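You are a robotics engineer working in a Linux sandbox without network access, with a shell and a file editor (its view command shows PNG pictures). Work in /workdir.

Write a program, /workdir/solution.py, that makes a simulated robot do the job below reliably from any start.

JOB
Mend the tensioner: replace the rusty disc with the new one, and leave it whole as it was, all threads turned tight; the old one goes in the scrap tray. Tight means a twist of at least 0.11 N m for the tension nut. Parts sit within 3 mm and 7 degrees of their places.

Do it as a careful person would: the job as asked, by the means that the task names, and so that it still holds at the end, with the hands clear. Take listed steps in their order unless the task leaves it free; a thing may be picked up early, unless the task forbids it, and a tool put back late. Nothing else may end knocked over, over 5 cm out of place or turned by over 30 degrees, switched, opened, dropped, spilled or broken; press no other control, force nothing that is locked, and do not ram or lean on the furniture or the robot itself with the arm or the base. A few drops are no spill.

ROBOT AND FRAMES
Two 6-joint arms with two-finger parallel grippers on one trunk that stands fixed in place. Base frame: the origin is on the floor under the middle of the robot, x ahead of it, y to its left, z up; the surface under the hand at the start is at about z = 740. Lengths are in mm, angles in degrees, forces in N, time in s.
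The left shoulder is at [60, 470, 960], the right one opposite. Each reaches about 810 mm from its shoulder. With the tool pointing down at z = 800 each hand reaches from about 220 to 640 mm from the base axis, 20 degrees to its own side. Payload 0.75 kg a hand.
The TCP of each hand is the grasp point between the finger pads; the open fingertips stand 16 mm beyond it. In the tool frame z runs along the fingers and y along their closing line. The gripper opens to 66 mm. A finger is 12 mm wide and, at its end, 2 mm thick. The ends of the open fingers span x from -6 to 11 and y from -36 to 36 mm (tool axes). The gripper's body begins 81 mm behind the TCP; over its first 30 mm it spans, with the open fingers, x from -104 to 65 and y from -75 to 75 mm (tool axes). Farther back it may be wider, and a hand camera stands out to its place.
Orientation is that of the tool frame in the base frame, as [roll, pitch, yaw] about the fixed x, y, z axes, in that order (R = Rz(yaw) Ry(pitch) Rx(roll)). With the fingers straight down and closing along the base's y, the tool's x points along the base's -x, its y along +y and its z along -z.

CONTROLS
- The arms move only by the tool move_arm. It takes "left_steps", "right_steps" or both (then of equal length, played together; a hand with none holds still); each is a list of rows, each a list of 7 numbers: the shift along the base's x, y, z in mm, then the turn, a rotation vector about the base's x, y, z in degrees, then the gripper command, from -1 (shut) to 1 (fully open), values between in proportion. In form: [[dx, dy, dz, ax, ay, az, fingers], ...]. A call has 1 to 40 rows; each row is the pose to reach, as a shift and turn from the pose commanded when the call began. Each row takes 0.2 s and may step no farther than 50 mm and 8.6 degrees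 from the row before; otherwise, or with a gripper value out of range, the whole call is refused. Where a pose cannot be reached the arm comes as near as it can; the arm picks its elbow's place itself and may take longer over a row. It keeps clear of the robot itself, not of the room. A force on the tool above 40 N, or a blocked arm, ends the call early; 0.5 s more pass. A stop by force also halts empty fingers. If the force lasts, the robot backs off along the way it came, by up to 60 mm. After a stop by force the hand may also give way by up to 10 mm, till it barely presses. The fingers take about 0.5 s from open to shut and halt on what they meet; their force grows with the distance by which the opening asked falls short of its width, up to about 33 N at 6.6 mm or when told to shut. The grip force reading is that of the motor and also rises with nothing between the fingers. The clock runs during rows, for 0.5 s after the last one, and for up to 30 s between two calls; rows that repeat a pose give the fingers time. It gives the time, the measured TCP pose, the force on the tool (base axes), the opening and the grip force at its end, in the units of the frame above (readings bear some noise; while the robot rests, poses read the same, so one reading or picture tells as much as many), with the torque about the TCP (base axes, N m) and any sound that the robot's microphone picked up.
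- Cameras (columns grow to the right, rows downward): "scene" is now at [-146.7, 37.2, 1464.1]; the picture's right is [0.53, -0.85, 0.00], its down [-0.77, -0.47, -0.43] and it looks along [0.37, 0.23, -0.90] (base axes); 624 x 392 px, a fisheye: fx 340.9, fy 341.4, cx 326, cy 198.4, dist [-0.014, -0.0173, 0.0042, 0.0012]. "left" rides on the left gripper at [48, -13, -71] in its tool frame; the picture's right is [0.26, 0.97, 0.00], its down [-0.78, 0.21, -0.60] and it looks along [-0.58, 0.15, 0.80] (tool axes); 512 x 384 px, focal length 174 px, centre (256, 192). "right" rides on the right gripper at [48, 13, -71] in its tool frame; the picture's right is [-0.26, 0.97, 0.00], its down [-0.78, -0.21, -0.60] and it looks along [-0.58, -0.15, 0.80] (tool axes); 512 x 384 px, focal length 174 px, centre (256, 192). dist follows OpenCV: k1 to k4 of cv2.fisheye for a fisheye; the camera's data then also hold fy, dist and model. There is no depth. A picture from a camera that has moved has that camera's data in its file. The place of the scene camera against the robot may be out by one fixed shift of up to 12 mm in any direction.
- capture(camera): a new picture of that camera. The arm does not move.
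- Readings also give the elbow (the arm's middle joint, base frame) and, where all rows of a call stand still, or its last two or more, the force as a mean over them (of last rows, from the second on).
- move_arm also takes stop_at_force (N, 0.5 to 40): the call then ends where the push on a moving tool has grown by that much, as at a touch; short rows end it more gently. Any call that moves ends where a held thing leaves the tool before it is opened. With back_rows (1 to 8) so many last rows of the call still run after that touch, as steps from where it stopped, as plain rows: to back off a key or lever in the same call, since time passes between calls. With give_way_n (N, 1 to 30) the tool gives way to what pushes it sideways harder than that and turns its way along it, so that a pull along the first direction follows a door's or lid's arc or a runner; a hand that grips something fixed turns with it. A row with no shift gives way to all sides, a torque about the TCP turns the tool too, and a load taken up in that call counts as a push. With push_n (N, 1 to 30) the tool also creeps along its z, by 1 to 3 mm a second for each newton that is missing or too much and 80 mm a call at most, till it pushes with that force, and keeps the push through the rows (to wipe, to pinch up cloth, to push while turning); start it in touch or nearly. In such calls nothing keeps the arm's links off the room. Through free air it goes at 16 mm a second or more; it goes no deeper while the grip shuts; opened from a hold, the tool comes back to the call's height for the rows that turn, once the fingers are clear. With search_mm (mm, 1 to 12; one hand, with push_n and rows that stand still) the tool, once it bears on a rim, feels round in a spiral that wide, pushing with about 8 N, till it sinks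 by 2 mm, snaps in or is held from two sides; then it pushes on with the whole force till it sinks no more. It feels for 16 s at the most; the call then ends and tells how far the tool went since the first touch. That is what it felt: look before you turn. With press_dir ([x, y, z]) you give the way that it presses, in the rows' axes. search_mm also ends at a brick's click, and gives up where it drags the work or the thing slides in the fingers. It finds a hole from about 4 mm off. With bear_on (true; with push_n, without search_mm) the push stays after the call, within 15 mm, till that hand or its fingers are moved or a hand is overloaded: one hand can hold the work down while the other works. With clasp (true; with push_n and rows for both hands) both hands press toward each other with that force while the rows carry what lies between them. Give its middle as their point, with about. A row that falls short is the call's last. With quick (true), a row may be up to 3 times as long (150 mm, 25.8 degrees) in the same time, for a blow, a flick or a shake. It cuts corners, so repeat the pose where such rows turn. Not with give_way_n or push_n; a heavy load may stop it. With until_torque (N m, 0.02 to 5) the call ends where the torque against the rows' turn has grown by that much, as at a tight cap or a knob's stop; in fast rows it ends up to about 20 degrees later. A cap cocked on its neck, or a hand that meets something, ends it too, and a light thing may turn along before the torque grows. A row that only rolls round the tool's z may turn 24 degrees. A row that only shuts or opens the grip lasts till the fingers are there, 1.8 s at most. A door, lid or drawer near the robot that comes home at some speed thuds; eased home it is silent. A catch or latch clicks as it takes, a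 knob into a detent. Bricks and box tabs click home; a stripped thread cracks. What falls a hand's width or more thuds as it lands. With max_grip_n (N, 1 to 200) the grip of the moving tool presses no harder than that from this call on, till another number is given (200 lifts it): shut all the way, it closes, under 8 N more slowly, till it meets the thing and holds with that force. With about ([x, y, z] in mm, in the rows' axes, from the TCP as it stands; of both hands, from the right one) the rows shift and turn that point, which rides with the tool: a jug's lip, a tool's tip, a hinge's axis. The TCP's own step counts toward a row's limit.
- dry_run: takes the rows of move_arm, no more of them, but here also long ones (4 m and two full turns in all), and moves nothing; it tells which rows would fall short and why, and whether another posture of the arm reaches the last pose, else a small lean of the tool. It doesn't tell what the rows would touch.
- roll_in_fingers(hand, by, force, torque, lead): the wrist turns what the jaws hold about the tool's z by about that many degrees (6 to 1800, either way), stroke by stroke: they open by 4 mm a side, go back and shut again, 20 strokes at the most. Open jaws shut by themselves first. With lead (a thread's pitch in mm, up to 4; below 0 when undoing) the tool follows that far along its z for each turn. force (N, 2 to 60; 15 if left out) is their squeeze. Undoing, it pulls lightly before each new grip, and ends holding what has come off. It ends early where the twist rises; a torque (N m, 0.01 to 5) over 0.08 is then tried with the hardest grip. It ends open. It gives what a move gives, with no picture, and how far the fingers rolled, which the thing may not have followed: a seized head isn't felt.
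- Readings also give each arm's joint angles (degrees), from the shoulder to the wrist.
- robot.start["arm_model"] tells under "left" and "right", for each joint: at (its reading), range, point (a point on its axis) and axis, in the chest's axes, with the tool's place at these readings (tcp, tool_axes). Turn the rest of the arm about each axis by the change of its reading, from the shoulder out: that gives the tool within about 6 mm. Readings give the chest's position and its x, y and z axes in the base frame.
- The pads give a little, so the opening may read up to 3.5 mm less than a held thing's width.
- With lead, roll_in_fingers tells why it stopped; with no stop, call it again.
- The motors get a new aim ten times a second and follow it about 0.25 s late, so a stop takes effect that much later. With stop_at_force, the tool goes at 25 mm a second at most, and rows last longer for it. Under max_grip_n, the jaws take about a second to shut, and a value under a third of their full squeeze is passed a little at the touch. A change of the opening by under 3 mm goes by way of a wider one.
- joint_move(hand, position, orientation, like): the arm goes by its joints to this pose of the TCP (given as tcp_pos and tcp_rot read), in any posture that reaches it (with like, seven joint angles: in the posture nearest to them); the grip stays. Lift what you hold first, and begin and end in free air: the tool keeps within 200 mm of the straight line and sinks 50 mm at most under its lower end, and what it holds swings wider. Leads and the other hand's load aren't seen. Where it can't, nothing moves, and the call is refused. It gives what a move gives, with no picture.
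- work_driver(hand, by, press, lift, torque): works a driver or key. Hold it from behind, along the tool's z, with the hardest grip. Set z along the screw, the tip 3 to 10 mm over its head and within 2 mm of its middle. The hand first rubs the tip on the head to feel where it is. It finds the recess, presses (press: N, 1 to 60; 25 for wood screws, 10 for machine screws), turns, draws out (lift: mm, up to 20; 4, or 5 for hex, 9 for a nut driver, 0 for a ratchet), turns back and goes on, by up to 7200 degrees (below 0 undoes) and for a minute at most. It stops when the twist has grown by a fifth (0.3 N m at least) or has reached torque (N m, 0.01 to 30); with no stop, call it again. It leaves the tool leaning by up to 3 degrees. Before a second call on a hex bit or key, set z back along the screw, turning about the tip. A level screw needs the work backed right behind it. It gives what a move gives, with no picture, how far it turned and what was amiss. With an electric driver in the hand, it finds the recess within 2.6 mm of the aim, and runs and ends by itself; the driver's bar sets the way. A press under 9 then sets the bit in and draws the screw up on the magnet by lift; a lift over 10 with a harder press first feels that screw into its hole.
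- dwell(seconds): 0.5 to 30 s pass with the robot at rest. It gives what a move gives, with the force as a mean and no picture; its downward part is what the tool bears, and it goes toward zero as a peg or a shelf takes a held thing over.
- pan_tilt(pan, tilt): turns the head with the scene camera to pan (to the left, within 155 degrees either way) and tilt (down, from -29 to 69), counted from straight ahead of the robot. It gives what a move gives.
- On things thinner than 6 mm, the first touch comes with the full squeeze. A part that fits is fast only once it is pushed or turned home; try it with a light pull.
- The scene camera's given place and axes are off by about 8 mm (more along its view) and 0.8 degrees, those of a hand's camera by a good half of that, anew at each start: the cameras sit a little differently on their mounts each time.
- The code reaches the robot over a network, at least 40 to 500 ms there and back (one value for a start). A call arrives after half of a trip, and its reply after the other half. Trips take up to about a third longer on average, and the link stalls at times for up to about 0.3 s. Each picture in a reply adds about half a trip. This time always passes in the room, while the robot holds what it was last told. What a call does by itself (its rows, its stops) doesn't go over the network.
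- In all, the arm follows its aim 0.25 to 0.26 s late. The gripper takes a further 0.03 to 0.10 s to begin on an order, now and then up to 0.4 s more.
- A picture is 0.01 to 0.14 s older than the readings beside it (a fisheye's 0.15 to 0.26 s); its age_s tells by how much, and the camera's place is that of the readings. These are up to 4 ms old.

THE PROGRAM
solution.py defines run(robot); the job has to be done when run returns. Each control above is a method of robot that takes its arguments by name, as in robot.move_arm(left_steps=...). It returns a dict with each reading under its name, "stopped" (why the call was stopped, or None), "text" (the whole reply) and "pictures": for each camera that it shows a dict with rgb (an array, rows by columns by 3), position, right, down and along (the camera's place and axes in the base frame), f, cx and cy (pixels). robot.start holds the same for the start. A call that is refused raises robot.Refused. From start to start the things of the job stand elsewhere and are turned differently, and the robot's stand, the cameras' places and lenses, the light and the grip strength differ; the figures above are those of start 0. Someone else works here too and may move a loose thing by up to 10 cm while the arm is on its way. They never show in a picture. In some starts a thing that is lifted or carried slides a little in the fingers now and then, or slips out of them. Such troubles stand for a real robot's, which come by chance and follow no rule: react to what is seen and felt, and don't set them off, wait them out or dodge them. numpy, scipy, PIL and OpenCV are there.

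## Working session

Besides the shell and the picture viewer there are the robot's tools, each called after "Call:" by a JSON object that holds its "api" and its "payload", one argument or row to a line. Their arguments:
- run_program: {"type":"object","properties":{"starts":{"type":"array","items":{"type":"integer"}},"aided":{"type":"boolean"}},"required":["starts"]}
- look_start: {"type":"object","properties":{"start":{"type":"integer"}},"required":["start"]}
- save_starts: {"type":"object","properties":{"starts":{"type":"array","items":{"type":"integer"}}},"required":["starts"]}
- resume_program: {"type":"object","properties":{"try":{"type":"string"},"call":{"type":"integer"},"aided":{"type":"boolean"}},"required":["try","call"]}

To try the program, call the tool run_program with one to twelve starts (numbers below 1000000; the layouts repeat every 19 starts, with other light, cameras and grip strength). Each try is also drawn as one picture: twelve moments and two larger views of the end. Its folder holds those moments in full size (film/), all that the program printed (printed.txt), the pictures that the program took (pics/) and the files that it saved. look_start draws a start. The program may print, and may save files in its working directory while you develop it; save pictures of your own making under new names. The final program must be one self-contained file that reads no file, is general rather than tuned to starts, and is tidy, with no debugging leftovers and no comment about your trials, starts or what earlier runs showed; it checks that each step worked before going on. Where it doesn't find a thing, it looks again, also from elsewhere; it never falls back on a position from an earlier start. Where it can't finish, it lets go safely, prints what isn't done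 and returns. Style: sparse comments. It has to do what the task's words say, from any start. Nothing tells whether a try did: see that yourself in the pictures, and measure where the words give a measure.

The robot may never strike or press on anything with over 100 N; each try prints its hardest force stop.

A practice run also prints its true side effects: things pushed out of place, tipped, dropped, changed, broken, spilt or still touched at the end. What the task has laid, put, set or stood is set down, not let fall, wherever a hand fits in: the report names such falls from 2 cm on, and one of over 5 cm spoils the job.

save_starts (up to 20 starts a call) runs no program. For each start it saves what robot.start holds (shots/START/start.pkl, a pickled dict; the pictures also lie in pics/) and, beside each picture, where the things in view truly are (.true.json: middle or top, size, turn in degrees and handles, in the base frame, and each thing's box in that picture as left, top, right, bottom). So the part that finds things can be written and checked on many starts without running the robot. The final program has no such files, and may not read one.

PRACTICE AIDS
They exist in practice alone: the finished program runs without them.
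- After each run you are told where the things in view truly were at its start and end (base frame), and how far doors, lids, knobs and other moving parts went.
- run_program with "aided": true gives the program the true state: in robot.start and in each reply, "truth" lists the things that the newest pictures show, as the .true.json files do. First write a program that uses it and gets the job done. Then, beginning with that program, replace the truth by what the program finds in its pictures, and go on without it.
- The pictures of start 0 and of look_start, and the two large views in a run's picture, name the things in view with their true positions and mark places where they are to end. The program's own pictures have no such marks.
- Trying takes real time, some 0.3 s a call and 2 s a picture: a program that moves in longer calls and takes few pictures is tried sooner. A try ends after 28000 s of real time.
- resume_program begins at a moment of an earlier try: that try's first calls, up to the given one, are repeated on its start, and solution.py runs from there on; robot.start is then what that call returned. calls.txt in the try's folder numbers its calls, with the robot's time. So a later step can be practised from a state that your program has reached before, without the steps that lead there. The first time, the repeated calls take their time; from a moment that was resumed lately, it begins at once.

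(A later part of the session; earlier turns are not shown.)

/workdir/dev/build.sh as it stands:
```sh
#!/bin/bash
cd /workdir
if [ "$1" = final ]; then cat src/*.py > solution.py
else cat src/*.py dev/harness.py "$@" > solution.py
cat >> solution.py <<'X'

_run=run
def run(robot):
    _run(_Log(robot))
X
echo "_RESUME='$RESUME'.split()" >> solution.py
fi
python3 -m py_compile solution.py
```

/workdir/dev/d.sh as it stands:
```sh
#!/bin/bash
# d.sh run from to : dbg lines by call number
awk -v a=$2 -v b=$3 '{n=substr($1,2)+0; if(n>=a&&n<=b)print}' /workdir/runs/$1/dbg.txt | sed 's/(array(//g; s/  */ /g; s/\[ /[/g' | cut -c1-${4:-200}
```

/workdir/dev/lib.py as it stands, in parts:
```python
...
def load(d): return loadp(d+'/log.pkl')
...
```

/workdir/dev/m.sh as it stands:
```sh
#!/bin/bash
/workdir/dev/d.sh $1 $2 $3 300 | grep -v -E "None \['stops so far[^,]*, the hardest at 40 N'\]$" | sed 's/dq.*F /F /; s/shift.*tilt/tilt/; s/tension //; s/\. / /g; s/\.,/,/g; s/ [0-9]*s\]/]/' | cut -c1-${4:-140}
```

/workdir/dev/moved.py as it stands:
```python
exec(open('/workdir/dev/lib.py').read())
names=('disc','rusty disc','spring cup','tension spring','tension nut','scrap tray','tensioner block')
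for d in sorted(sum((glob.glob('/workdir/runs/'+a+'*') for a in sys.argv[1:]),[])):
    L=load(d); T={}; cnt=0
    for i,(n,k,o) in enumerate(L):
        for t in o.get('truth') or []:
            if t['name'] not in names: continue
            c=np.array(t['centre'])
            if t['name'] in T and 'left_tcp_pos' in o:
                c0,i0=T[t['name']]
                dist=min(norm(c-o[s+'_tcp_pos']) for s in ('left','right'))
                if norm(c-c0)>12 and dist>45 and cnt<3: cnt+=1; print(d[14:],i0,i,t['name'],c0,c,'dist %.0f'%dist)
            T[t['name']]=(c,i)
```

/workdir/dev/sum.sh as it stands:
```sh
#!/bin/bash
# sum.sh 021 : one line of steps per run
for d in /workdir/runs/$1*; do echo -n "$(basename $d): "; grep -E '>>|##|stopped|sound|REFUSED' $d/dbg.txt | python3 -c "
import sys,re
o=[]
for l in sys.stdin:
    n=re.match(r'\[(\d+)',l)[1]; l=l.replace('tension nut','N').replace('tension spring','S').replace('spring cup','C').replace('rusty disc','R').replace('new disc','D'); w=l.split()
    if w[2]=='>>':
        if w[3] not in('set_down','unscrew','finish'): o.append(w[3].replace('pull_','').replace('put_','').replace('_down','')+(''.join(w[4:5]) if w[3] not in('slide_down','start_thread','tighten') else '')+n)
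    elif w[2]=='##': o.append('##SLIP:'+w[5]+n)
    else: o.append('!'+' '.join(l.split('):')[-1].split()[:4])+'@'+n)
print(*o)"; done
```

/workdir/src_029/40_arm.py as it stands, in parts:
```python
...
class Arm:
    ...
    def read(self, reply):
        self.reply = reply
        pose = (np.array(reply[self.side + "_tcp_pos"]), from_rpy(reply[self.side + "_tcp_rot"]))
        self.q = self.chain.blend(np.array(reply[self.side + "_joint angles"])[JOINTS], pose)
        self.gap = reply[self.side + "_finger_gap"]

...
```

View /tmp/a.png

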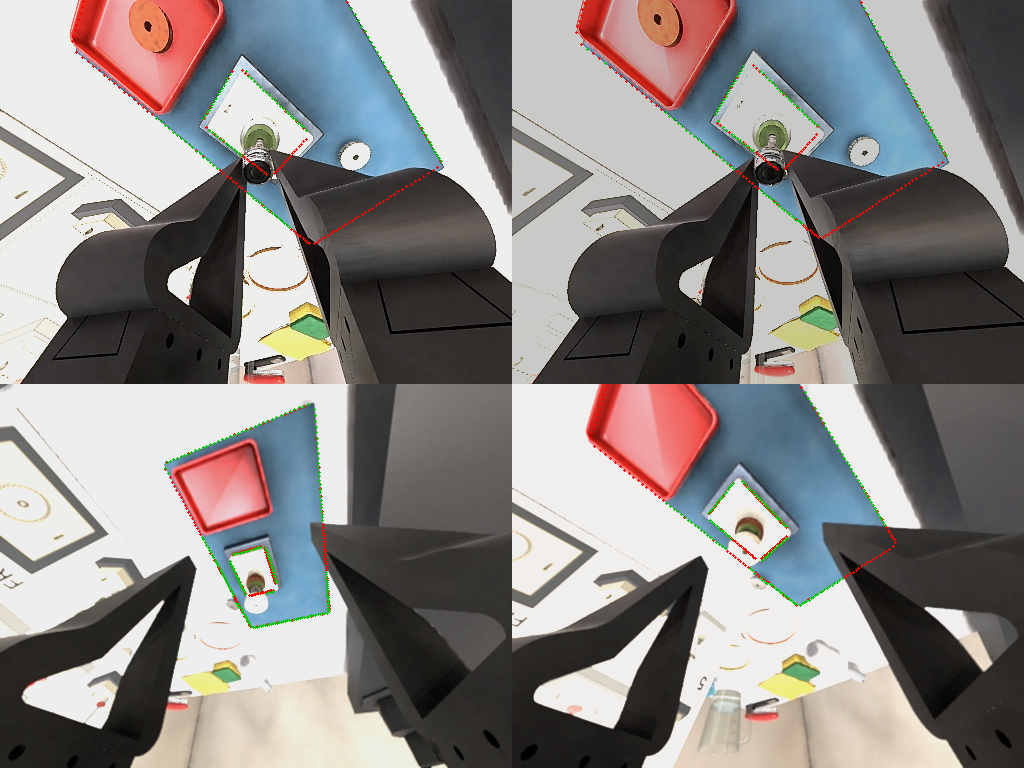

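```bash
cd /workdir; grep -l "held thing left" runs/*/dbg.txt | tr '\n' ' '; echo; for f in $(grep -l "held thing left" runs/0[2-4]*/dbg.txt); do echo $f; grep -A1 "held thing left" $f | cut -c1-110 | head -2; done; tail -3 runs/029_start200/calls.txt | cut -c1-200; cat dev/drop.py; dev/m.sh 041_start304 155 166 | cut -c1-120
```

```text
runs/020_start13/dbg.txt runs/020_start9/dbg.txt runs/023_start9/dbg.txt runs/041_start304/dbg.txt 
runs/020_start13/dbg.txt
[377 827s]   ! move_arm stopped in row 40 (right hand): the held thing left the tool; the commanded pose is no
[378 827s] look right 77/0 tcp [-34.71   9.3  855.15] shift [-1.17  0.54 -0.15] tilt [-0.5   0.18] gap 0.2 blo
runs/020_start9/dbg.txt
[632 1092s]   ! move_arm stopped in row 26 (right hand): the held thing left the tool; the commanded pose is n
[633 1092s] look right 62/2 tcp [-14.55  16.12 856.28] shift [0.24 1.35 0.13] tilt [2.72 5.75] gap 0.3 block [
runs/023_start9/dbg.txt
[112 204s]   ! move_arm stopped in row 3 (right hand): the held thing left the tool; the commanded pose is now
[112 204s]    mv r 4 tcp [ 37.  -14.  865.8] err [ 5.2 -5.  -7.1] dq [ 0.   -1.08  0.82 -0.   -0.36  0.01] mis
runs/041_start304/dbg.txt
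[165 381s]   ! move_arm stopped in row 8 (right hand): the held thing left the tool; the commanded pose is now
[165 381s]    mv r 5 tcp [  4.6 100.8 794.8] err [0.9 0.9 1.6] dq [ 0.03 -2.3  -0.83  0.35  3.27 -0.9 ] miss [
315 578.4 s move_arm
316 581.2 s move_arm
317 583.4 s joint_move

# ---- fault injection (dev only): layout -> (part, step, share of the way)
_DROPS={(340,-10):('tension nut','park',0.55),(290,-110):('tension spring','park',0.6),(340,-60):('spring cup','park',0.6),(440,40):('rusty disc','scrap',0.5),
        (490,90):('new disc','put_on',0.5),(440,-60):('spring cup','put_on',0.5),(340,40):('tension spring','put_on',0.5),(390,40):('tension nut','put_on',0.5)}
for _n in ('park','scrap','put_on','pick','pull_off'):
    def _mk(n,f):
        def g(s,*a): _T['step']=n; return f(s,*a)
        return g
    setattr(Job,_n,_mk(_n,getattr(Job,_n)))
_send=Arm.send
def _send2(s,commands,openings=None,**k):
    j=_T.get('job'); b=_T['truth'].get('service board')
    if j and j.held and b and not _T.get('dropped') and len(commands)>13 and openings is None:
        d=_DROPS.get((int(round(b['centre'][0]+30,-1)),int(round(b['centre'][1],-1))))
        if d and d[:2]==(j.held.name,_T['step']):
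            _T['dropped']=1; i=int(len(commands)*d[2]); openings=[0]*len(commands); openings[i:i+3]=[2*j.held.radius+10]*3
            dbg('## DROP injected',d)
    return _send(s,commands,openings,**k)
Arm.send=_send2
[155] mv l 15 tcp [3.3 98.2 947.8] err [-0.6 0.5 1.5] F [-1.3, 3.6, -2.3] g 46.4
[159] mv r 43 tcp [1.6 99 804.7] err [1 0.3 4.4] F [-5.1, -12.3, -0.9] g 47.9
[160] look right 52/14.99999999992164 tcp [2.59 97.92 804.44] tilt [11.98 9.24] gap 47.9 block [-0.24 -0.31 0.72] [0, 0,
[160] == see new disc True err [0.6 -0.8 0.2] tilt 0/0 0.99
[161] mv r 2 tcp [1.2 98.3 769.6] err [-0.5 0 1.1] F [6.1, 13.7, -1.6] g 47.9
[162] mv r 1 tcp [1.9 98.6 769.3] err [0.2 0.4 0.8] F [5.7, 14.1, -1.2] g 47.9
[163] look right 30/0.0 tcp [3.84 99.81 766.95] tilt [11.8 9.23] gap 47.9 block [-0.42 -0.16 0.66] [0, 0, 795.]), -89.0,
[163] == see new disc True err [2.6 0.8 -0.9] tilt 0/0 0.97
[165] ! move_arm stopped in row 8 (right hand): the held thing left the tool; the commanded pose is now the measured one
[165] mv r 5 tcp [4.6 100.8 794.8] err [0.9 0.9 1.6] F [1.1, 0.9, -1.2] g 0.1
[165] ## SLIP in pick new disc check_grip gap 0.1 [[2, 102, 753.]), -169.0, 0)]
```

```bash
cd /workdir && dev/build.sh
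```

```text
(no output)
```

Call:
{"api": "run_program", "payload": {
  "starts": [572,573,574,575,576,577,578,579,582,584,585,587],
  "aided": true
}}

```text
start 572: the program ran to its end; ended at 692 s after 332 calls; force stops 0; side effects: none; picture: runs/043_start572/film.png
truly, at the start (base frame, mm): disc middle [419.0, 26.0, 750.0], turned -169.0 degrees; spring cup middle [340.0, -60.0, 814.0], turned -90.0 degrees; tension spring middle [340.0, -60.0, 826.0], turned -90.0 degrees; tension nut middle [340.0, -60.0, 843.0], turned -90.0 degrees; rusty disc middle [340.0, -60.0, 803.0], turned -90.0 degrees; scrap top [340.0, -195.0, 752.0], turned -90.0 degrees; tensioner block middle [340.0, -60.0, 795.0], turned -90.0 degrees; service board middle [310.0, -60.0, 744.0], turned -90.0 degrees; embroidery hoop middle [504.0, 139.0, 744.0], turned -20.0 degrees; scrap tray middle [340.0, -195.0, 759.0], turned -90.0 degrees; tensioner leaflet middle [630.0, -135.0, 873.0], turned -90.0 degrees; lint roller middle [460.0, 360.0, 766.0], turned -85.0 degrees; linen square middle [593.0, -573.0, 753.0], its own corners [[459.0, -440.0, 753.0], [467.0, -697.0, 759.0], [710.0, -698.0, 753.0], [704.0, -442.0, 759.0]], 100% lying open; sponge middle [550.0, 310.0, 756.0]; wool pressing mat middle [590.0, -570.0, 746.0], turned -90.0 degrees; embroidery hoop middle [673.0, 153.0, 744.0], turned 40.0 degrees
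truly, at the end (base frame, mm): disc middle [340.0, -61.0, 803.0], turned -155.0 degrees; spring cup middle [340.0, -60.0, 814.0], turned 88.0 degrees; tension spring middle [340.0, -60.0, 826.0], turned -92.0 degrees; tension nut middle [340.0, -61.0, 843.0], turned -136.0 degrees; rusty disc middle [340.0, -193.0, 757.0], turned -101.0 degrees; scrap top [340.0, -194.0, 752.0], turned -90.0 degrees; lint roller middle [460.0, 360.0, 766.0], turned -85.0 degrees; scrap tray middle [340.0, -194.0, 759.0], turned -90.0 degrees; sponge middle [550.0, 310.0, 756.0]; linen square middle [593.0, -573.0, 753.0], its own corners [[459.0, -440.0, 753.0], [467.0, -697.0, 759.0], [710.0, -698.0, 753.0], [704.0, -442.0, 759.0]], 100% lying open; wool pressing mat middle [590.0, -570.0, 746.0], turned -90.0 degrees; embroidery hoop middle [504.0, 139.0, 744.0], turned -20.0 degrees; tensioner block middle [340.0, -61.0, 795.0], turned -91.0 degrees; folded fabric middle [670.0, 390.0, 748.0], turned -87.0 degrees; tensioner leaflet middle [630.0, -135.0, 873.0], turned -90.0 degrees; service board middle [310.0, -59.0, 744.0], turned -90.0 degrees
The tensioner is mended, its nut tight at 0.20 N m, the rusty disc in the tray.

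start 573: the program ran to its end; ended at 666 s after 388 calls; force stops 0; side effects: none; picture: runs/043_start573/film.png
truly, at the start (base frame, mm): disc middle [345.0, 151.0, 753.0], turned 102.0 degrees; spring cup middle [390.0, -10.0, 814.0], turned -90.0 degrees; tension nut middle [390.0, -10.0, 843.0], turned -90.0 degrees; rusty disc middle [390.0, -10.0, 803.0], turned -90.0 degrees; scrap top [390.0, -145.0, 752.0], turned -90.0 degrees; scrap tray middle [390.0, -145.0, 759.0], turned -90.0 degrees; tensioner block middle [390.0, -10.0, 795.0], turned -90.0 degrees; service board middle [360.0, -10.0, 744.0], turned -90.0 degrees; embroidery hoop middle [554.0, 189.0, 744.0], turned -20.0 degrees; lint roller middle [510.0, 410.0, 766.0], turned -85.0 degrees; tensioner leaflet middle [680.0, -85.0, 873.0], turned -90.0 degrees
truly, at the end (base frame, mm): disc middle [387.0, -12.0, 803.0], turned 53.0 degrees; tension spring middle [388.0, -11.0, 826.0], turned -92.0 degrees; tension nut middle [387.0, -12.0, 843.0], turned -132.0 degrees; rusty disc middle [392.0, -147.0, 757.0], turned -100.0 degrees; scrap top [390.0, -145.0, 752.0], turned -90.0 degrees; lint roller middle [510.0, 410.0, 766.0], turned -85.0 degrees; scrap tray middle [390.0, -145.0, 759.0], turned -90.0 degrees; sponge middle [600.0, 360.0, 756.0]; embroidery hoop middle [554.0, 189.0, 744.0], turned -20.0 degrees; linen square middle [643.0, -523.0, 753.0], its own corners [[509.0, -390.0, 753.0], [517.0, -647.0, 759.0], [760.0, -648.0, 753.0], [754.0, -392.0, 759.0]], 100% lying open; wool pressing mat middle [640.0, -520.0, 746.0], turned -90.0 degrees
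The tensioner is mended, its nut tight at 0.22 N m, the rusty disc in the tray.

start 574: the program ran to its end; ended at 661 s after 351 calls; force stops 0; side effects: none; picture: runs/043_start574/film.png
truly, at the start (base frame, mm): disc middle [424.0, 198.0, 753.0], turned -46.0 degrees; spring cup middle [440.0, 40.0, 814.0], turned -90.0 degrees; tension nut middle [440.0, 40.0, 843.0], turned -90.0 degrees; rusty disc middle [440.0, 40.0, 803.0], turned -90.0 degrees; scrap top [440.0, -95.0, 752.0], turned -90.0 degrees; scrap tray middle [440.0, -95.0, 759.0], turned -90.0 degrees; tensioner block middle [440.0, 40.0, 795.0], turned -90.0 degrees; service board middle [410.0, 40.0, 744.0], turned -90.0 degrees; embroidery hoop middle [604.0, 239.0, 744.0], turned -20.0 degrees; tensioner leaflet middle [730.0, -35.0, 873.0], turned -90.0 degrees
truly, at the end (base frame, mm): disc middle [433.0, 45.0, 803.0], turned -62.0 degrees; spring cup middle [433.0, 45.0, 814.0], turned -94.0 degrees; tension nut middle [432.0, 45.0, 843.0], turned -106.0 degrees; rusty disc middle [441.0, -95.0, 757.0], turned -143.0 degrees; scrap top [440.0, -95.0, 752.0], turned -90.0 degrees; lint roller middle [560.0, 460.0, 766.0], turned -85.0 degrees; sponge middle [650.0, 410.0, 756.0]; embroidery hoop middle [604.0, 239.0, 744.0], turned -20.0 degrees; scrap tray middle [440.0, -95.0, 759.0], turned -90.0 degrees
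The tensioner is mended, its nut tight at 0.18 N m, the rusty disc in the tray.

start 575: the program ran to its end; ended at 650 s after 341 calls; force stops 1, the hardest at 40 N; side effects: none; picture: runs/043_start575/film.png
truly, at the start (base frame, mm): disc middle [406.0, 158.0, 753.0], turned -179.0 degrees; spring cup middle [490.0, 90.0, 814.0], turned -90.0 degrees; tension nut middle [490.0, 90.0, 843.0], turned -90.0 degrees; rusty disc middle [490.0, 90.0, 803.0], turned -90.0 degrees; scrap top [490.0, -45.0, 752.0], turned -90.0 degrees; tensioner block middle [490.0, 90.0, 795.0], turned -90.0 degrees; scrap tray middle [490.0, -45.0, 759.0], turned -90.0 degrees; service board middle [460.0, 90.0, 744.0], turned -90.0 degrees
truly, at the end (base frame, mm): disc middle [487.0, 93.0, 803.0], turned 108.0 degrees; spring cup middle [487.0, 93.0, 814.0], turned -93.0 degrees; tension nut middle [487.0, 94.0, 843.0], turned -43.0 degrees; rusty disc middle [490.0, -50.0, 757.0], turned -101.0 degrees; scrap top [490.0, -45.0, 752.0], turned -90.0 degrees; lint roller middle [610.0, 510.0, 766.0], turned -85.0 degrees; tensioner block middle [487.0, 94.0, 795.0], turned -94.0 degrees; service board middle [460.0, 90.0, 744.0], turned -90.0 degrees; embroidery hoop middle [654.0, 289.0, 744.0], turned -20.0 degrees
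The tensioner is mended, its nut tight at 0.19 N m, the rusty disc in the tray.

start 576: the program ran to its end; ended at 672 s after 362 calls; force stops 0; side effects: none; picture: runs/043_start576/film.png
truly, at the start (base frame, mm): disc middle [396.0, 165.0, 753.0], turned -171.0 degrees; spring cup middle [490.0, 90.0, 814.0], turned -90.0 degrees; tension spring middle [490.0, 90.0, 826.0], turned -90.0 degrees; tension nut middle [490.0, 90.0, 843.0], turned -90.0 degrees; rusty disc middle [490.0, 90.0, 803.0], turned -90.0 degrees; scrap top [490.0, -45.0, 752.0], turned -90.0 degrees; scrap tray middle [490.0, -45.0, 759.0], turned -90.0 degrees; tensioner block middle [490.0, 90.0, 795.0], turned -90.0 degrees; service board middle [460.0, 90.0, 744.0], turned -90.0 degrees; embroidery hoop middle [654.0, 289.0, 744.0], turned -20.0 degrees; lint roller middle [610.0, 510.0, 766.0], turned -85.0 degrees; sponge middle [700.0, 460.0, 756.0]
truly, at the end (base frame, mm): disc middle [492.0, 90.0, 803.0], turned -173.0 degrees; spring cup middle [491.0, 90.0, 814.0], turned -94.0 degrees; tension nut middle [491.0, 90.0, 843.0], turned -146.0 degrees; rusty disc middle [492.0, -48.0, 757.0], turned -89.0 degrees; scrap top [491.0, -46.0, 752.0], turned -90.0 degrees; lint roller middle [610.0, 510.0, 766.0], turned -85.0 degrees; tensioner block middle [491.0, 90.0, 795.0], turned -93.0 degrees; service board middle [461.0, 89.0, 744.0], turned -90.0 degrees; embroidery hoop middle [654.0, 289.0, 744.0], turned -20.0 degrees
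The tensioner is mended, its nut tight at 0.21 N m, the rusty disc in the tray.

start 577: the program ran to its end; ended at 603 s after 338 calls; force stops 1, the hardest at 40 N; side effects: none; picture: runs/043_start577/film.png
truly, at the start (base frame, mm): disc middle [470.0, 47.0, 750.0], turned -163.0 degrees; spring cup middle [390.0, -10.0, 814.0], turned -90.0 degrees; tension spring middle [390.0, -10.0, 826.0], turned -90.0 degrees; tension nut middle [390.0, -10.0, 843.0], turned -90.0 degrees; rusty disc middle [390.0, -10.0, 803.0], turned -90.0 degrees; scrap top [390.0, -145.0, 752.0], turned -90.0 degrees; tensioner block middle [390.0, -10.0, 795.0], turned -90.0 degrees; service board middle [360.0, -10.0, 744.0], turned -90.0 degrees; scrap tray middle [390.0, -145.0, 759.0], turned -90.0 degrees; embroidery hoop middle [554.0, 189.0, 744.0], turned -20.0 degrees; lint roller middle [510.0, 410.0, 766.0], turned -85.0 degrees; tensioner leaflet middle [680.0, -85.0, 873.0], turned -90.0 degrees; sponge middle [600.0, 360.0, 756.0]
truly, at the end (base frame, mm): disc middle [386.0, -17.0, 803.0], turned 108.0 degrees; spring cup middle [386.0, -18.0, 814.0], turned -95.0 degrees; tension spring middle [386.0, -18.0, 826.0], turned -117.0 degrees; tension nut middle [386.0, -18.0, 843.0], turned -160.0 degrees; rusty disc middle [391.0, -144.0, 757.0], turned -103.0 degrees; scrap top [390.0, -145.0, 752.0], turned -90.0 degrees; lint roller middle [510.0, 410.0, 766.0], turned -85.0 degrees; scrap tray middle [390.0, -145.0, 759.0], turned -90.0 degrees; sponge middle [600.0, 360.0, 756.0]; embroidery hoop middle [554.0, 189.0, 744.0], turned -20.0 degrees; linen square middle [643.0, -523.0, 753.0], its own corners [[509.0, -390.0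, 753.0], [517.0, -647.0, 759.0], [760.0, -648.0, 753.0], [754.0, -392.0, 759.0]], 100% lying open; wool pressing mat middle [640.0, -520.0, 746.0], turned -90.0 degrees
The tensioner is mended, its nut tight at 0.22 N m, the rusty disc in the tray.

start 578: the program ran to its end; ended at 741 s after 385 calls; force stops 0; side effects: none; picture: runs/043_start578/film.png
truly, at the start (base frame, mm): disc middle [407.0, 135.0, 751.0], turned 40.0 degrees; spring cup middle [340.0, -60.0, 814.0], turned -90.0 degrees; tension nut middle [340.0, -60.0, 843.0], turned -90.0 degrees; rusty disc middle [340.0, -60.0, 803.0], turned -90.0 degrees; scrap top [340.0, -195.0, 752.0], turned -90.0 degrees; scrap tray middle [340.0, -195.0, 759.0], turned -90.0 degrees; tensioner block middle [340.0, -60.0, 795.0], turned -90.0 degrees; service board middle [310.0, -60.0, 744.0], turned -90.0 degrees; tensioner leaflet middle [630.0, -135.0, 873.0], turned -90.0 degrees; embroidery hoop middle [504.0, 139.0, 744.0], turned -20.0 degrees; lint roller middle [460.0, 360.0, 766.0], turned -85.0 degrees
truly, at the end (base frame, mm): disc middle [340.0, -61.0, 803.0], turned 64.0 degrees; tension spring middle [339.0, -62.0, 826.0], turned 27.0 degrees; tension nut middle [340.0, -61.0, 843.0], turned -152.0 degrees; rusty disc middle [339.0, -195.0, 757.0], turned -102.0 degrees; scrap top [340.0, -195.0, 752.0], turned -90.0 degrees; lint roller middle [460.0, 360.0, 766.0], turned -85.0 degrees; scrap tray middle [340.0, -195.0, 759.0], turned -90.0 degrees; sponge middle [550.0, 310.0, 756.0]; linen square middle [593.0, -573.0, 753.0], its own corners [[459.0, -440.0, 753.0], [467.0, -697.0, 759.0], [710.0, -698.0, 753.0], [704.0, -442.0, 759.0]], 100%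 lying open; wool pressing mat middle [590.0, -570.0, 746.0], turned -90.0 degrees; embroidery hoop middle [504.0, 139.0, 744.0], turned -20.0 degrees; tensioner block middle [340.0, -61.0, 795.0], turned -91.0 degrees; folded fabric middle [670.0, 390.0, 748.0], turned -87.0 degrees; service board middle [310.0, -60.0, 744.0], turned -90.0 degrees; tensioner leaflet middle [630.0, -135.0, 873.0], turned -90.0 degrees
The tensioner is mended, its nut tight at 0.21 N m, the rusty disc in the tray.

start 579: the program ran to its end; ended at 620 s after 348 calls; force stops 0; side effects: none; picture: runs/043_start579/film.png
truly, at the start (base frame, mm): disc middle [345.0, 97.0, 753.0], turned 2.0 degrees; spring cup middle [440.0, -10.0, 814.0], turned -90.0 degrees; tension spring middle [440.0, -10.0, 826.0], turned -90.0 degrees; tension nut middle [440.0, -10.0, 843.0], turned -90.0 degrees; rusty disc middle [440.0, -10.0, 803.0], turned -90.0 degrees; scrap top [440.0, -145.0, 752.0], turned -90.0 degrees; tensioner block middle [440.0, -10.0, 795.0], turned -90.0 degrees; service board middle [410.0, -10.0, 744.0], turned -90.0 degrees; scrap tray middle [440.0, -145.0, 759.0], turned -90.0 degrees; embroidery hoop middle [604.0, 189.0, 744.0], turned -20.0 degrees; lint roller middle [560.0, 410.0, 766.0], turned -85.0 degrees
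truly, at the end (base frame, mm): disc middle [421.0, -26.0, 803.0], turned -11.0 degrees; spring cup middle [421.0, -26.0, 814.0], turned -84.0 degrees; tension spring middle [421.0, -26.0, 826.0], turned -84.0 degrees; tension nut middle [421.0, -26.0, 843.0], turned 124.0 degrees; rusty disc middle [439.0, -144.0, 757.0], turned -83.0 degrees; scrap top [441.0, -145.0, 752.0], turned -90.0 degrees; lint roller middle [560.0, 410.0, 766.0], turned -85.0 degrees; scrap tray middle [441.0, -145.0, 759.0], turned -90.0 degrees; sponge middle [650.0, 360.0, 756.0]; embroidery hoop middle [604.0, 189.0, 744.0], turned -20.0 degrees
The tensioner is mended, its nut tight at 0.21 N m, the rusty disc in the tray.

start 582: the program ran to its end; ended at 570 s after 315 calls; force stops 0; side effects: none; picture: runs/043_start582/film.png
truly, at the start (base frame, mm): disc middle [304.0, 107.0, 753.0], turned 150.0 degrees; spring cup middle [390.0, -10.0, 814.0], turned -90.0 degrees; tension spring middle [390.0, -10.0, 826.0], turned -90.0 degrees; tension nut middle [390.0, -10.0, 843.0], turned -90.0 degrees; rusty disc middle [390.0, -10.0, 803.0], turned -90.0 degrees; scrap top [390.0, -145.0, 752.0], turned -90.0 degrees; scrap tray middle [390.0, -145.0, 759.0], turned -90.0 degrees; tensioner block middle [390.0, -10.0, 795.0], turned -90.0 degrees; service board middle [360.0, -10.0, 744.0], turned -90.0 degrees; embroidery hoop middle [554.0, 189.0, 744.0], turned -20.0 degrees; lint roller middle [510.0, 410.0, 766.0], turned -85.0 degrees; tensioner leaflet middle [680.0, -85.0, 873.0], turned -90.0 degrees; sponge middle [600.0, 360.0, 756.0]
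truly, at the end (base frame, mm): disc middle [387.0, -12.0, 803.0], turned 135.0 degrees; spring cup middle [387.0, -11.0, 814.0], turned -80.0 degrees; tension spring middle [387.0, -11.0, 826.0], turned -18.0 degrees; tension nut middle [387.0, -12.0, 843.0], turned -143.0 degrees; rusty disc middle [389.0, -145.0, 757.0], turned -99.0 degrees; scrap top [390.0, -145.0, 752.0], turned -90.0 degrees; lint roller middle [510.0, 410.0, 766.0], turned -85.0 degrees; scrap tray middle [390.0, -145.0, 759.0], turned -90.0 degrees; sponge middle [600.0, 360.0, 756.0]; embroidery hoop middle [554.0, 189.0, 744.0], turned -20.0 degrees; linen square middle [643.0, -523.0, 753.0], its own corners [[509.0, -390.0, 753.0], [517.0, -647.0, 759.0], [760.0, -648.0, 753.0], [754.0, -392.0, 759.0]], 100% lying open; wool pressing mat middle [640.0, -520.0, 746.0], turned -90.0 degrees
The tensioner is mended, its nut tight at 0.21 N m, the rusty disc in the tray.

start 584: the program ran to its end; ended at 824 s after 361 calls; force stops 0; side effects: none; picture: runs/043_start584/film.png
truly, at the start (base frame, mm): disc middle [439.0, 95.0, 753.0], turned -29.0 degrees; spring cup middle [390.0, -10.0, 814.0], turned -90.0 degrees; tension spring middle [390.0, -10.0, 826.0], turned -90.0 degrees; tension nut middle [390.0, -10.0, 843.0], turned -90.0 degrees; rusty disc middle [390.0, -10.0, 803.0], turned -90.0 degrees; scrap top [390.0, -145.0, 752.0], turned -90.0 degrees; scrap tray middle [390.0, -145.0, 759.0], turned -90.0 degrees; tensioner block middle [390.0, -10.0, 795.0], turned -90.0 degrees; service board middle [360.0, -10.0, 744.0], turned -90.0 degrees; embroidery hoop middle [554.0, 189.0, 744.0], turned -20.0 degrees; tensioner leaflet middle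 [680.0, -85.0, 873.0], turned -90.0 degrees; lint roller middle [510.0, 410.0, 766.0], turned -85.0 degrees
truly, at the end (base frame, mm): disc middle [387.0, -13.0, 803.0], turned -62.0 degrees; tension nut middle [387.0, -13.0, 843.0], turned -139.0 degrees; rusty disc middle [390.0, -145.0, 757.0], turned -102.0 degrees; scrap top [390.0, -144.0, 752.0], turned -90.0 degrees; lint roller middle [510.0, 410.0, 766.0], turned -85.0 degrees; scrap tray middle [390.0, -144.0, 759.0], turned -90.0 degrees; sponge middle [600.0, 360.0, 756.0]; embroidery hoop middle [554.0, 189.0, 744.0], turned -20.0 degrees; linen square middle [643.0, -523.0, 753.0], its own corners [[509.0, -390.0, 753.0], [517.0, -647.0, 759.0], [760.0, -648.0, 753.0], [754.0, -392.0, 759.0]], 100% lying open; wool pressing mat middle [640.0, -520.0, 746.0], turned -90.0 degrees
The tensioner is mended, its nut tight at 0.21 N m, the rusty disc in the tray.

start 585: the program ran to its end; ended at 618 s after 324 calls; force stops 0; side effects: none; picture: runs/043_start585/film.png
truly, at the start (base frame, mm): disc middle [413.0, 147.0, 752.0], turned -38.0 degrees; spring cup middle [340.0, 40.0, 814.0], turned -90.0 degrees; tension nut middle [340.0, 40.0, 843.0], turned -90.0 degrees; rusty disc middle [340.0, 40.0, 803.0], turned -90.0 degrees; scrap top [340.0, -95.0, 752.0], turned -90.0 degrees; scrap tray middle [340.0, -95.0, 759.0], turned -90.0 degrees; tensioner block middle [340.0, 40.0, 795.0], turned -90.0 degrees; service board middle [310.0, 40.0, 744.0], turned -90.0 degrees; tensioner leaflet middle [630.0, -35.0, 873.0], turned -90.0 degrees; embroidery hoop middle [504.0, 239.0, 744.0], turned -20.0 degrees
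truly, at the end (base frame, mm): disc middle [339.0, 42.0, 803.0], turned -89.0 degrees; spring cup middle [340.0, 41.0, 814.0], turned -91.0 degrees; tension nut middle [339.0, 42.0, 843.0], turned -142.0 degrees; rusty disc middle [338.0, -95.0, 757.0], turned -96.0 degrees; scrap top [340.0, -95.0, 752.0], turned -90.0 degrees; lint roller middle [460.0, 460.0, 766.0], turned -85.0 degrees; sponge middle [550.0, 410.0, 756.0]; embroidery hoop middle [504.0, 239.0, 744.0], turned -20.0 degrees; linen square middle [593.0, -473.0, 753.0], its own corners [[459.0, -340.0, 753.0], [467.0, -597.0, 759.0], [710.0, -598.0, 753.0], [704.0, -342.0, 759.0]], 100% lying open; wool pressing mat middle [590.0, -470.0, 746.0], turned -90.0 degrees; scrap tray middle [340.0, -95.0, 759.0], turned -90.0 degrees; folded fabric middle [670.0, 490.0, 748.0], turned -87.0 degrees; tensioner block middle [339.0, 42.0, 795.0], turned -90.0 degrees
The tensioner is mended, its nut tight at 0.20 N m, the rusty disc in the tray.

start 587: the program ran to its end; ended at 655 s after 355 calls; force stops 0; side effects: none; picture: runs/043_start587/film.png
truly, at the start (base frame, mm): disc middle [484.0, 123.0, 753.0], turned 60.0 degrees; tension nut middle [490.0, -60.0, 843.0], turned -90.0 degrees; scrap top [490.0, -195.0, 752.0], turned -90.0 degrees; scrap tray middle [490.0, -195.0, 759.0], turned -90.0 degrees; tensioner block middle [490.0, -60.0, 795.0], turned -90.0 degrees; service board middle [460.0, -60.0, 744.0], turned -90.0 degrees; embroidery hoop middle [654.0, 139.0, 744.0], turned -20.0 degrees; tensioner leaflet middle [780.0, -135.0, 873.0], turned -90.0 degrees; lint roller middle [610.0, 360.0, 766.0], turned -85.0 degrees
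truly, at the end (base frame, mm): disc middle [467.0, -84.0, 803.0], turned 32.0 degrees; spring cup middle [467.0, -84.0, 814.0], turned -88.0 degrees; tension spring middle [466.0, -85.0, 826.0], turned -87.0 degrees; tension nut middle [467.0, -84.0, 843.0], turned -162.0 degrees; rusty disc middle [490.0, -195.0, 757.0], turned -78.0 degrees; scrap top [490.0, -195.0, 752.0], turned -90.0 degrees; scrap tray middle [490.0, -195.0, 759.0], turned -90.0 degrees; lint roller middle [610.0, 360.0, 766.0], turned -85.0 degrees; tensioner block middle [467.0, -84.0, 795.0], turned -88.0 degrees
The tensioner is mended, its nut tight at 0.21 N m, the rusty disc in the tray.
```

```bash
cd /workdir; cat > dev/ends.py <<'E'
exec(open('/workdir/dev/lib.py').read())
names=('disc','rusty disc','spring cup','tension spring','tension nut')
for d in sorted(sum((glob.glob('/workdir/runs/'+a+'*') for a in sys.argv[1:]),[])):
    T={}; M={}; snd=set()
    for n,k,o in load(d):
        for t in o.get('truth') or []:
            T[t['name']]=t; M[t['name']]=max(M.get(t['name'],0),t.get('tilt') or 0)
        for w in ('thud','crack','click'):
            if w in o.get('text',''): snd.add(w)
    e=[T[n]['tilt'] for n in names]; m=[M[n] for n in names]
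    if max(e)>3 or max(m)>35 or snd: print(d[14:],'end tilt',e,'max',m,snd)
E
python3 dev/ends.py 030 039 043; dev/sum.sh 043 | sed -E 's/([a-zA-Z])[0-9]+ /\1 /g; s/offN parkN offS parkS offC parkC offR scrapR/../; s/ slide//g; s/start_thread tighten.*//; s/the force on the//' | cut -c5-200; python3 dev/moved.py 043 | grep -v block | head -8
```

```text
030_start213 end tilt [0, 0, 0, 0, 0] max [1, 31, 2, 36, 1] set()
030_start214 end tilt [0, 0, 0, 0, 0] max [3, 30, 1, 37, 2] set()
030_start31337 end tilt [0, 0, 0, 0, 0] max [1, 28, 1, 37, 3] set()
030_start424242 end tilt [0, 0, 0, 0, 0] max [2, 0, 2, 36, 1] set()
039_start400 end tilt [0, 0, 0, 0, 0] max [1, 0, 1, 36, 1] set()
039_start453 end tilt [0, 0, 0, 0, 0] max [1, 26, 2, 37, 2] set()
043_start574 end tilt [0, 0, 0, 0, 0] max [1, 1, 1, 37, 1] set()
start572: .. pickD onD pickC onC pickS onS pickN onN 
start573: .. pickD parkD pickD pickD parkD pickD onD pickC onC pickS onS pickN onN 
start574: .. parkR pickR scrapR pickD onD pickC onC pickS onS pickN onN 
start575: .. !@120 pickD onD pickC onC pickS onS pickN onN 
start576: .. pickD onD pickC onC pickS onS pickN onN start_thread start_thread 
start577: .. pickD parkD pickD onD pickC onC pickS onS pickN onN !@217 
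start578: .. pickD parkD pickD onD pickC pickC onC pickS onS pickN onN 
start579: .. pickD onD pickC onC pickS onS pickN onN 
start582: .. pickD onD pickC onC pickS onS pickN onN 
start584: .. pickD parkD pickD onD pickC onC pickS onS pickN onN 
start585: .. pickD onD pickC onC pickS onS pickN onN 
start587: .. pickD parkD pickD onD pickC onC pickS onS pickN onN 
043_start573 155 156 disc [291.  89. 753.] [312. 138. 753.] dist 74
043_start578 179 180 spring cup [261.  10. 754.] [245. -53. 754.] dist 83
043_start579 18 19 rusty disc [438. -11. 803.] [429. -23. 803.] dist 46
043_start587 18 19 rusty disc [489. -61. 803.] [477. -74. 803.] dist 46
```

```bash
cd /workdir && cat dev/build.sh && dev/build.sh final && wc solution.py && awk 'length>120' solution.py | head; python3 -m pyflakes solution.py 2>&1 | head
```

```text
#!/bin/bash
cd /workdir
if [ "$1" = final ]; then cat src/*.py > solution.py
else cat src/*.py dev/harness.py "$@" > solution.py
cat >> solution.py <<'X'

_run=run
def run(robot):
    _run(_Log(robot))
X
echo "_RESUME='$RESUME'.split()" >> solution.py
fi
python3 -m py_compile solution.py
 1534  8910 72793 solution.py
python3.13: No module named pyflakes
```

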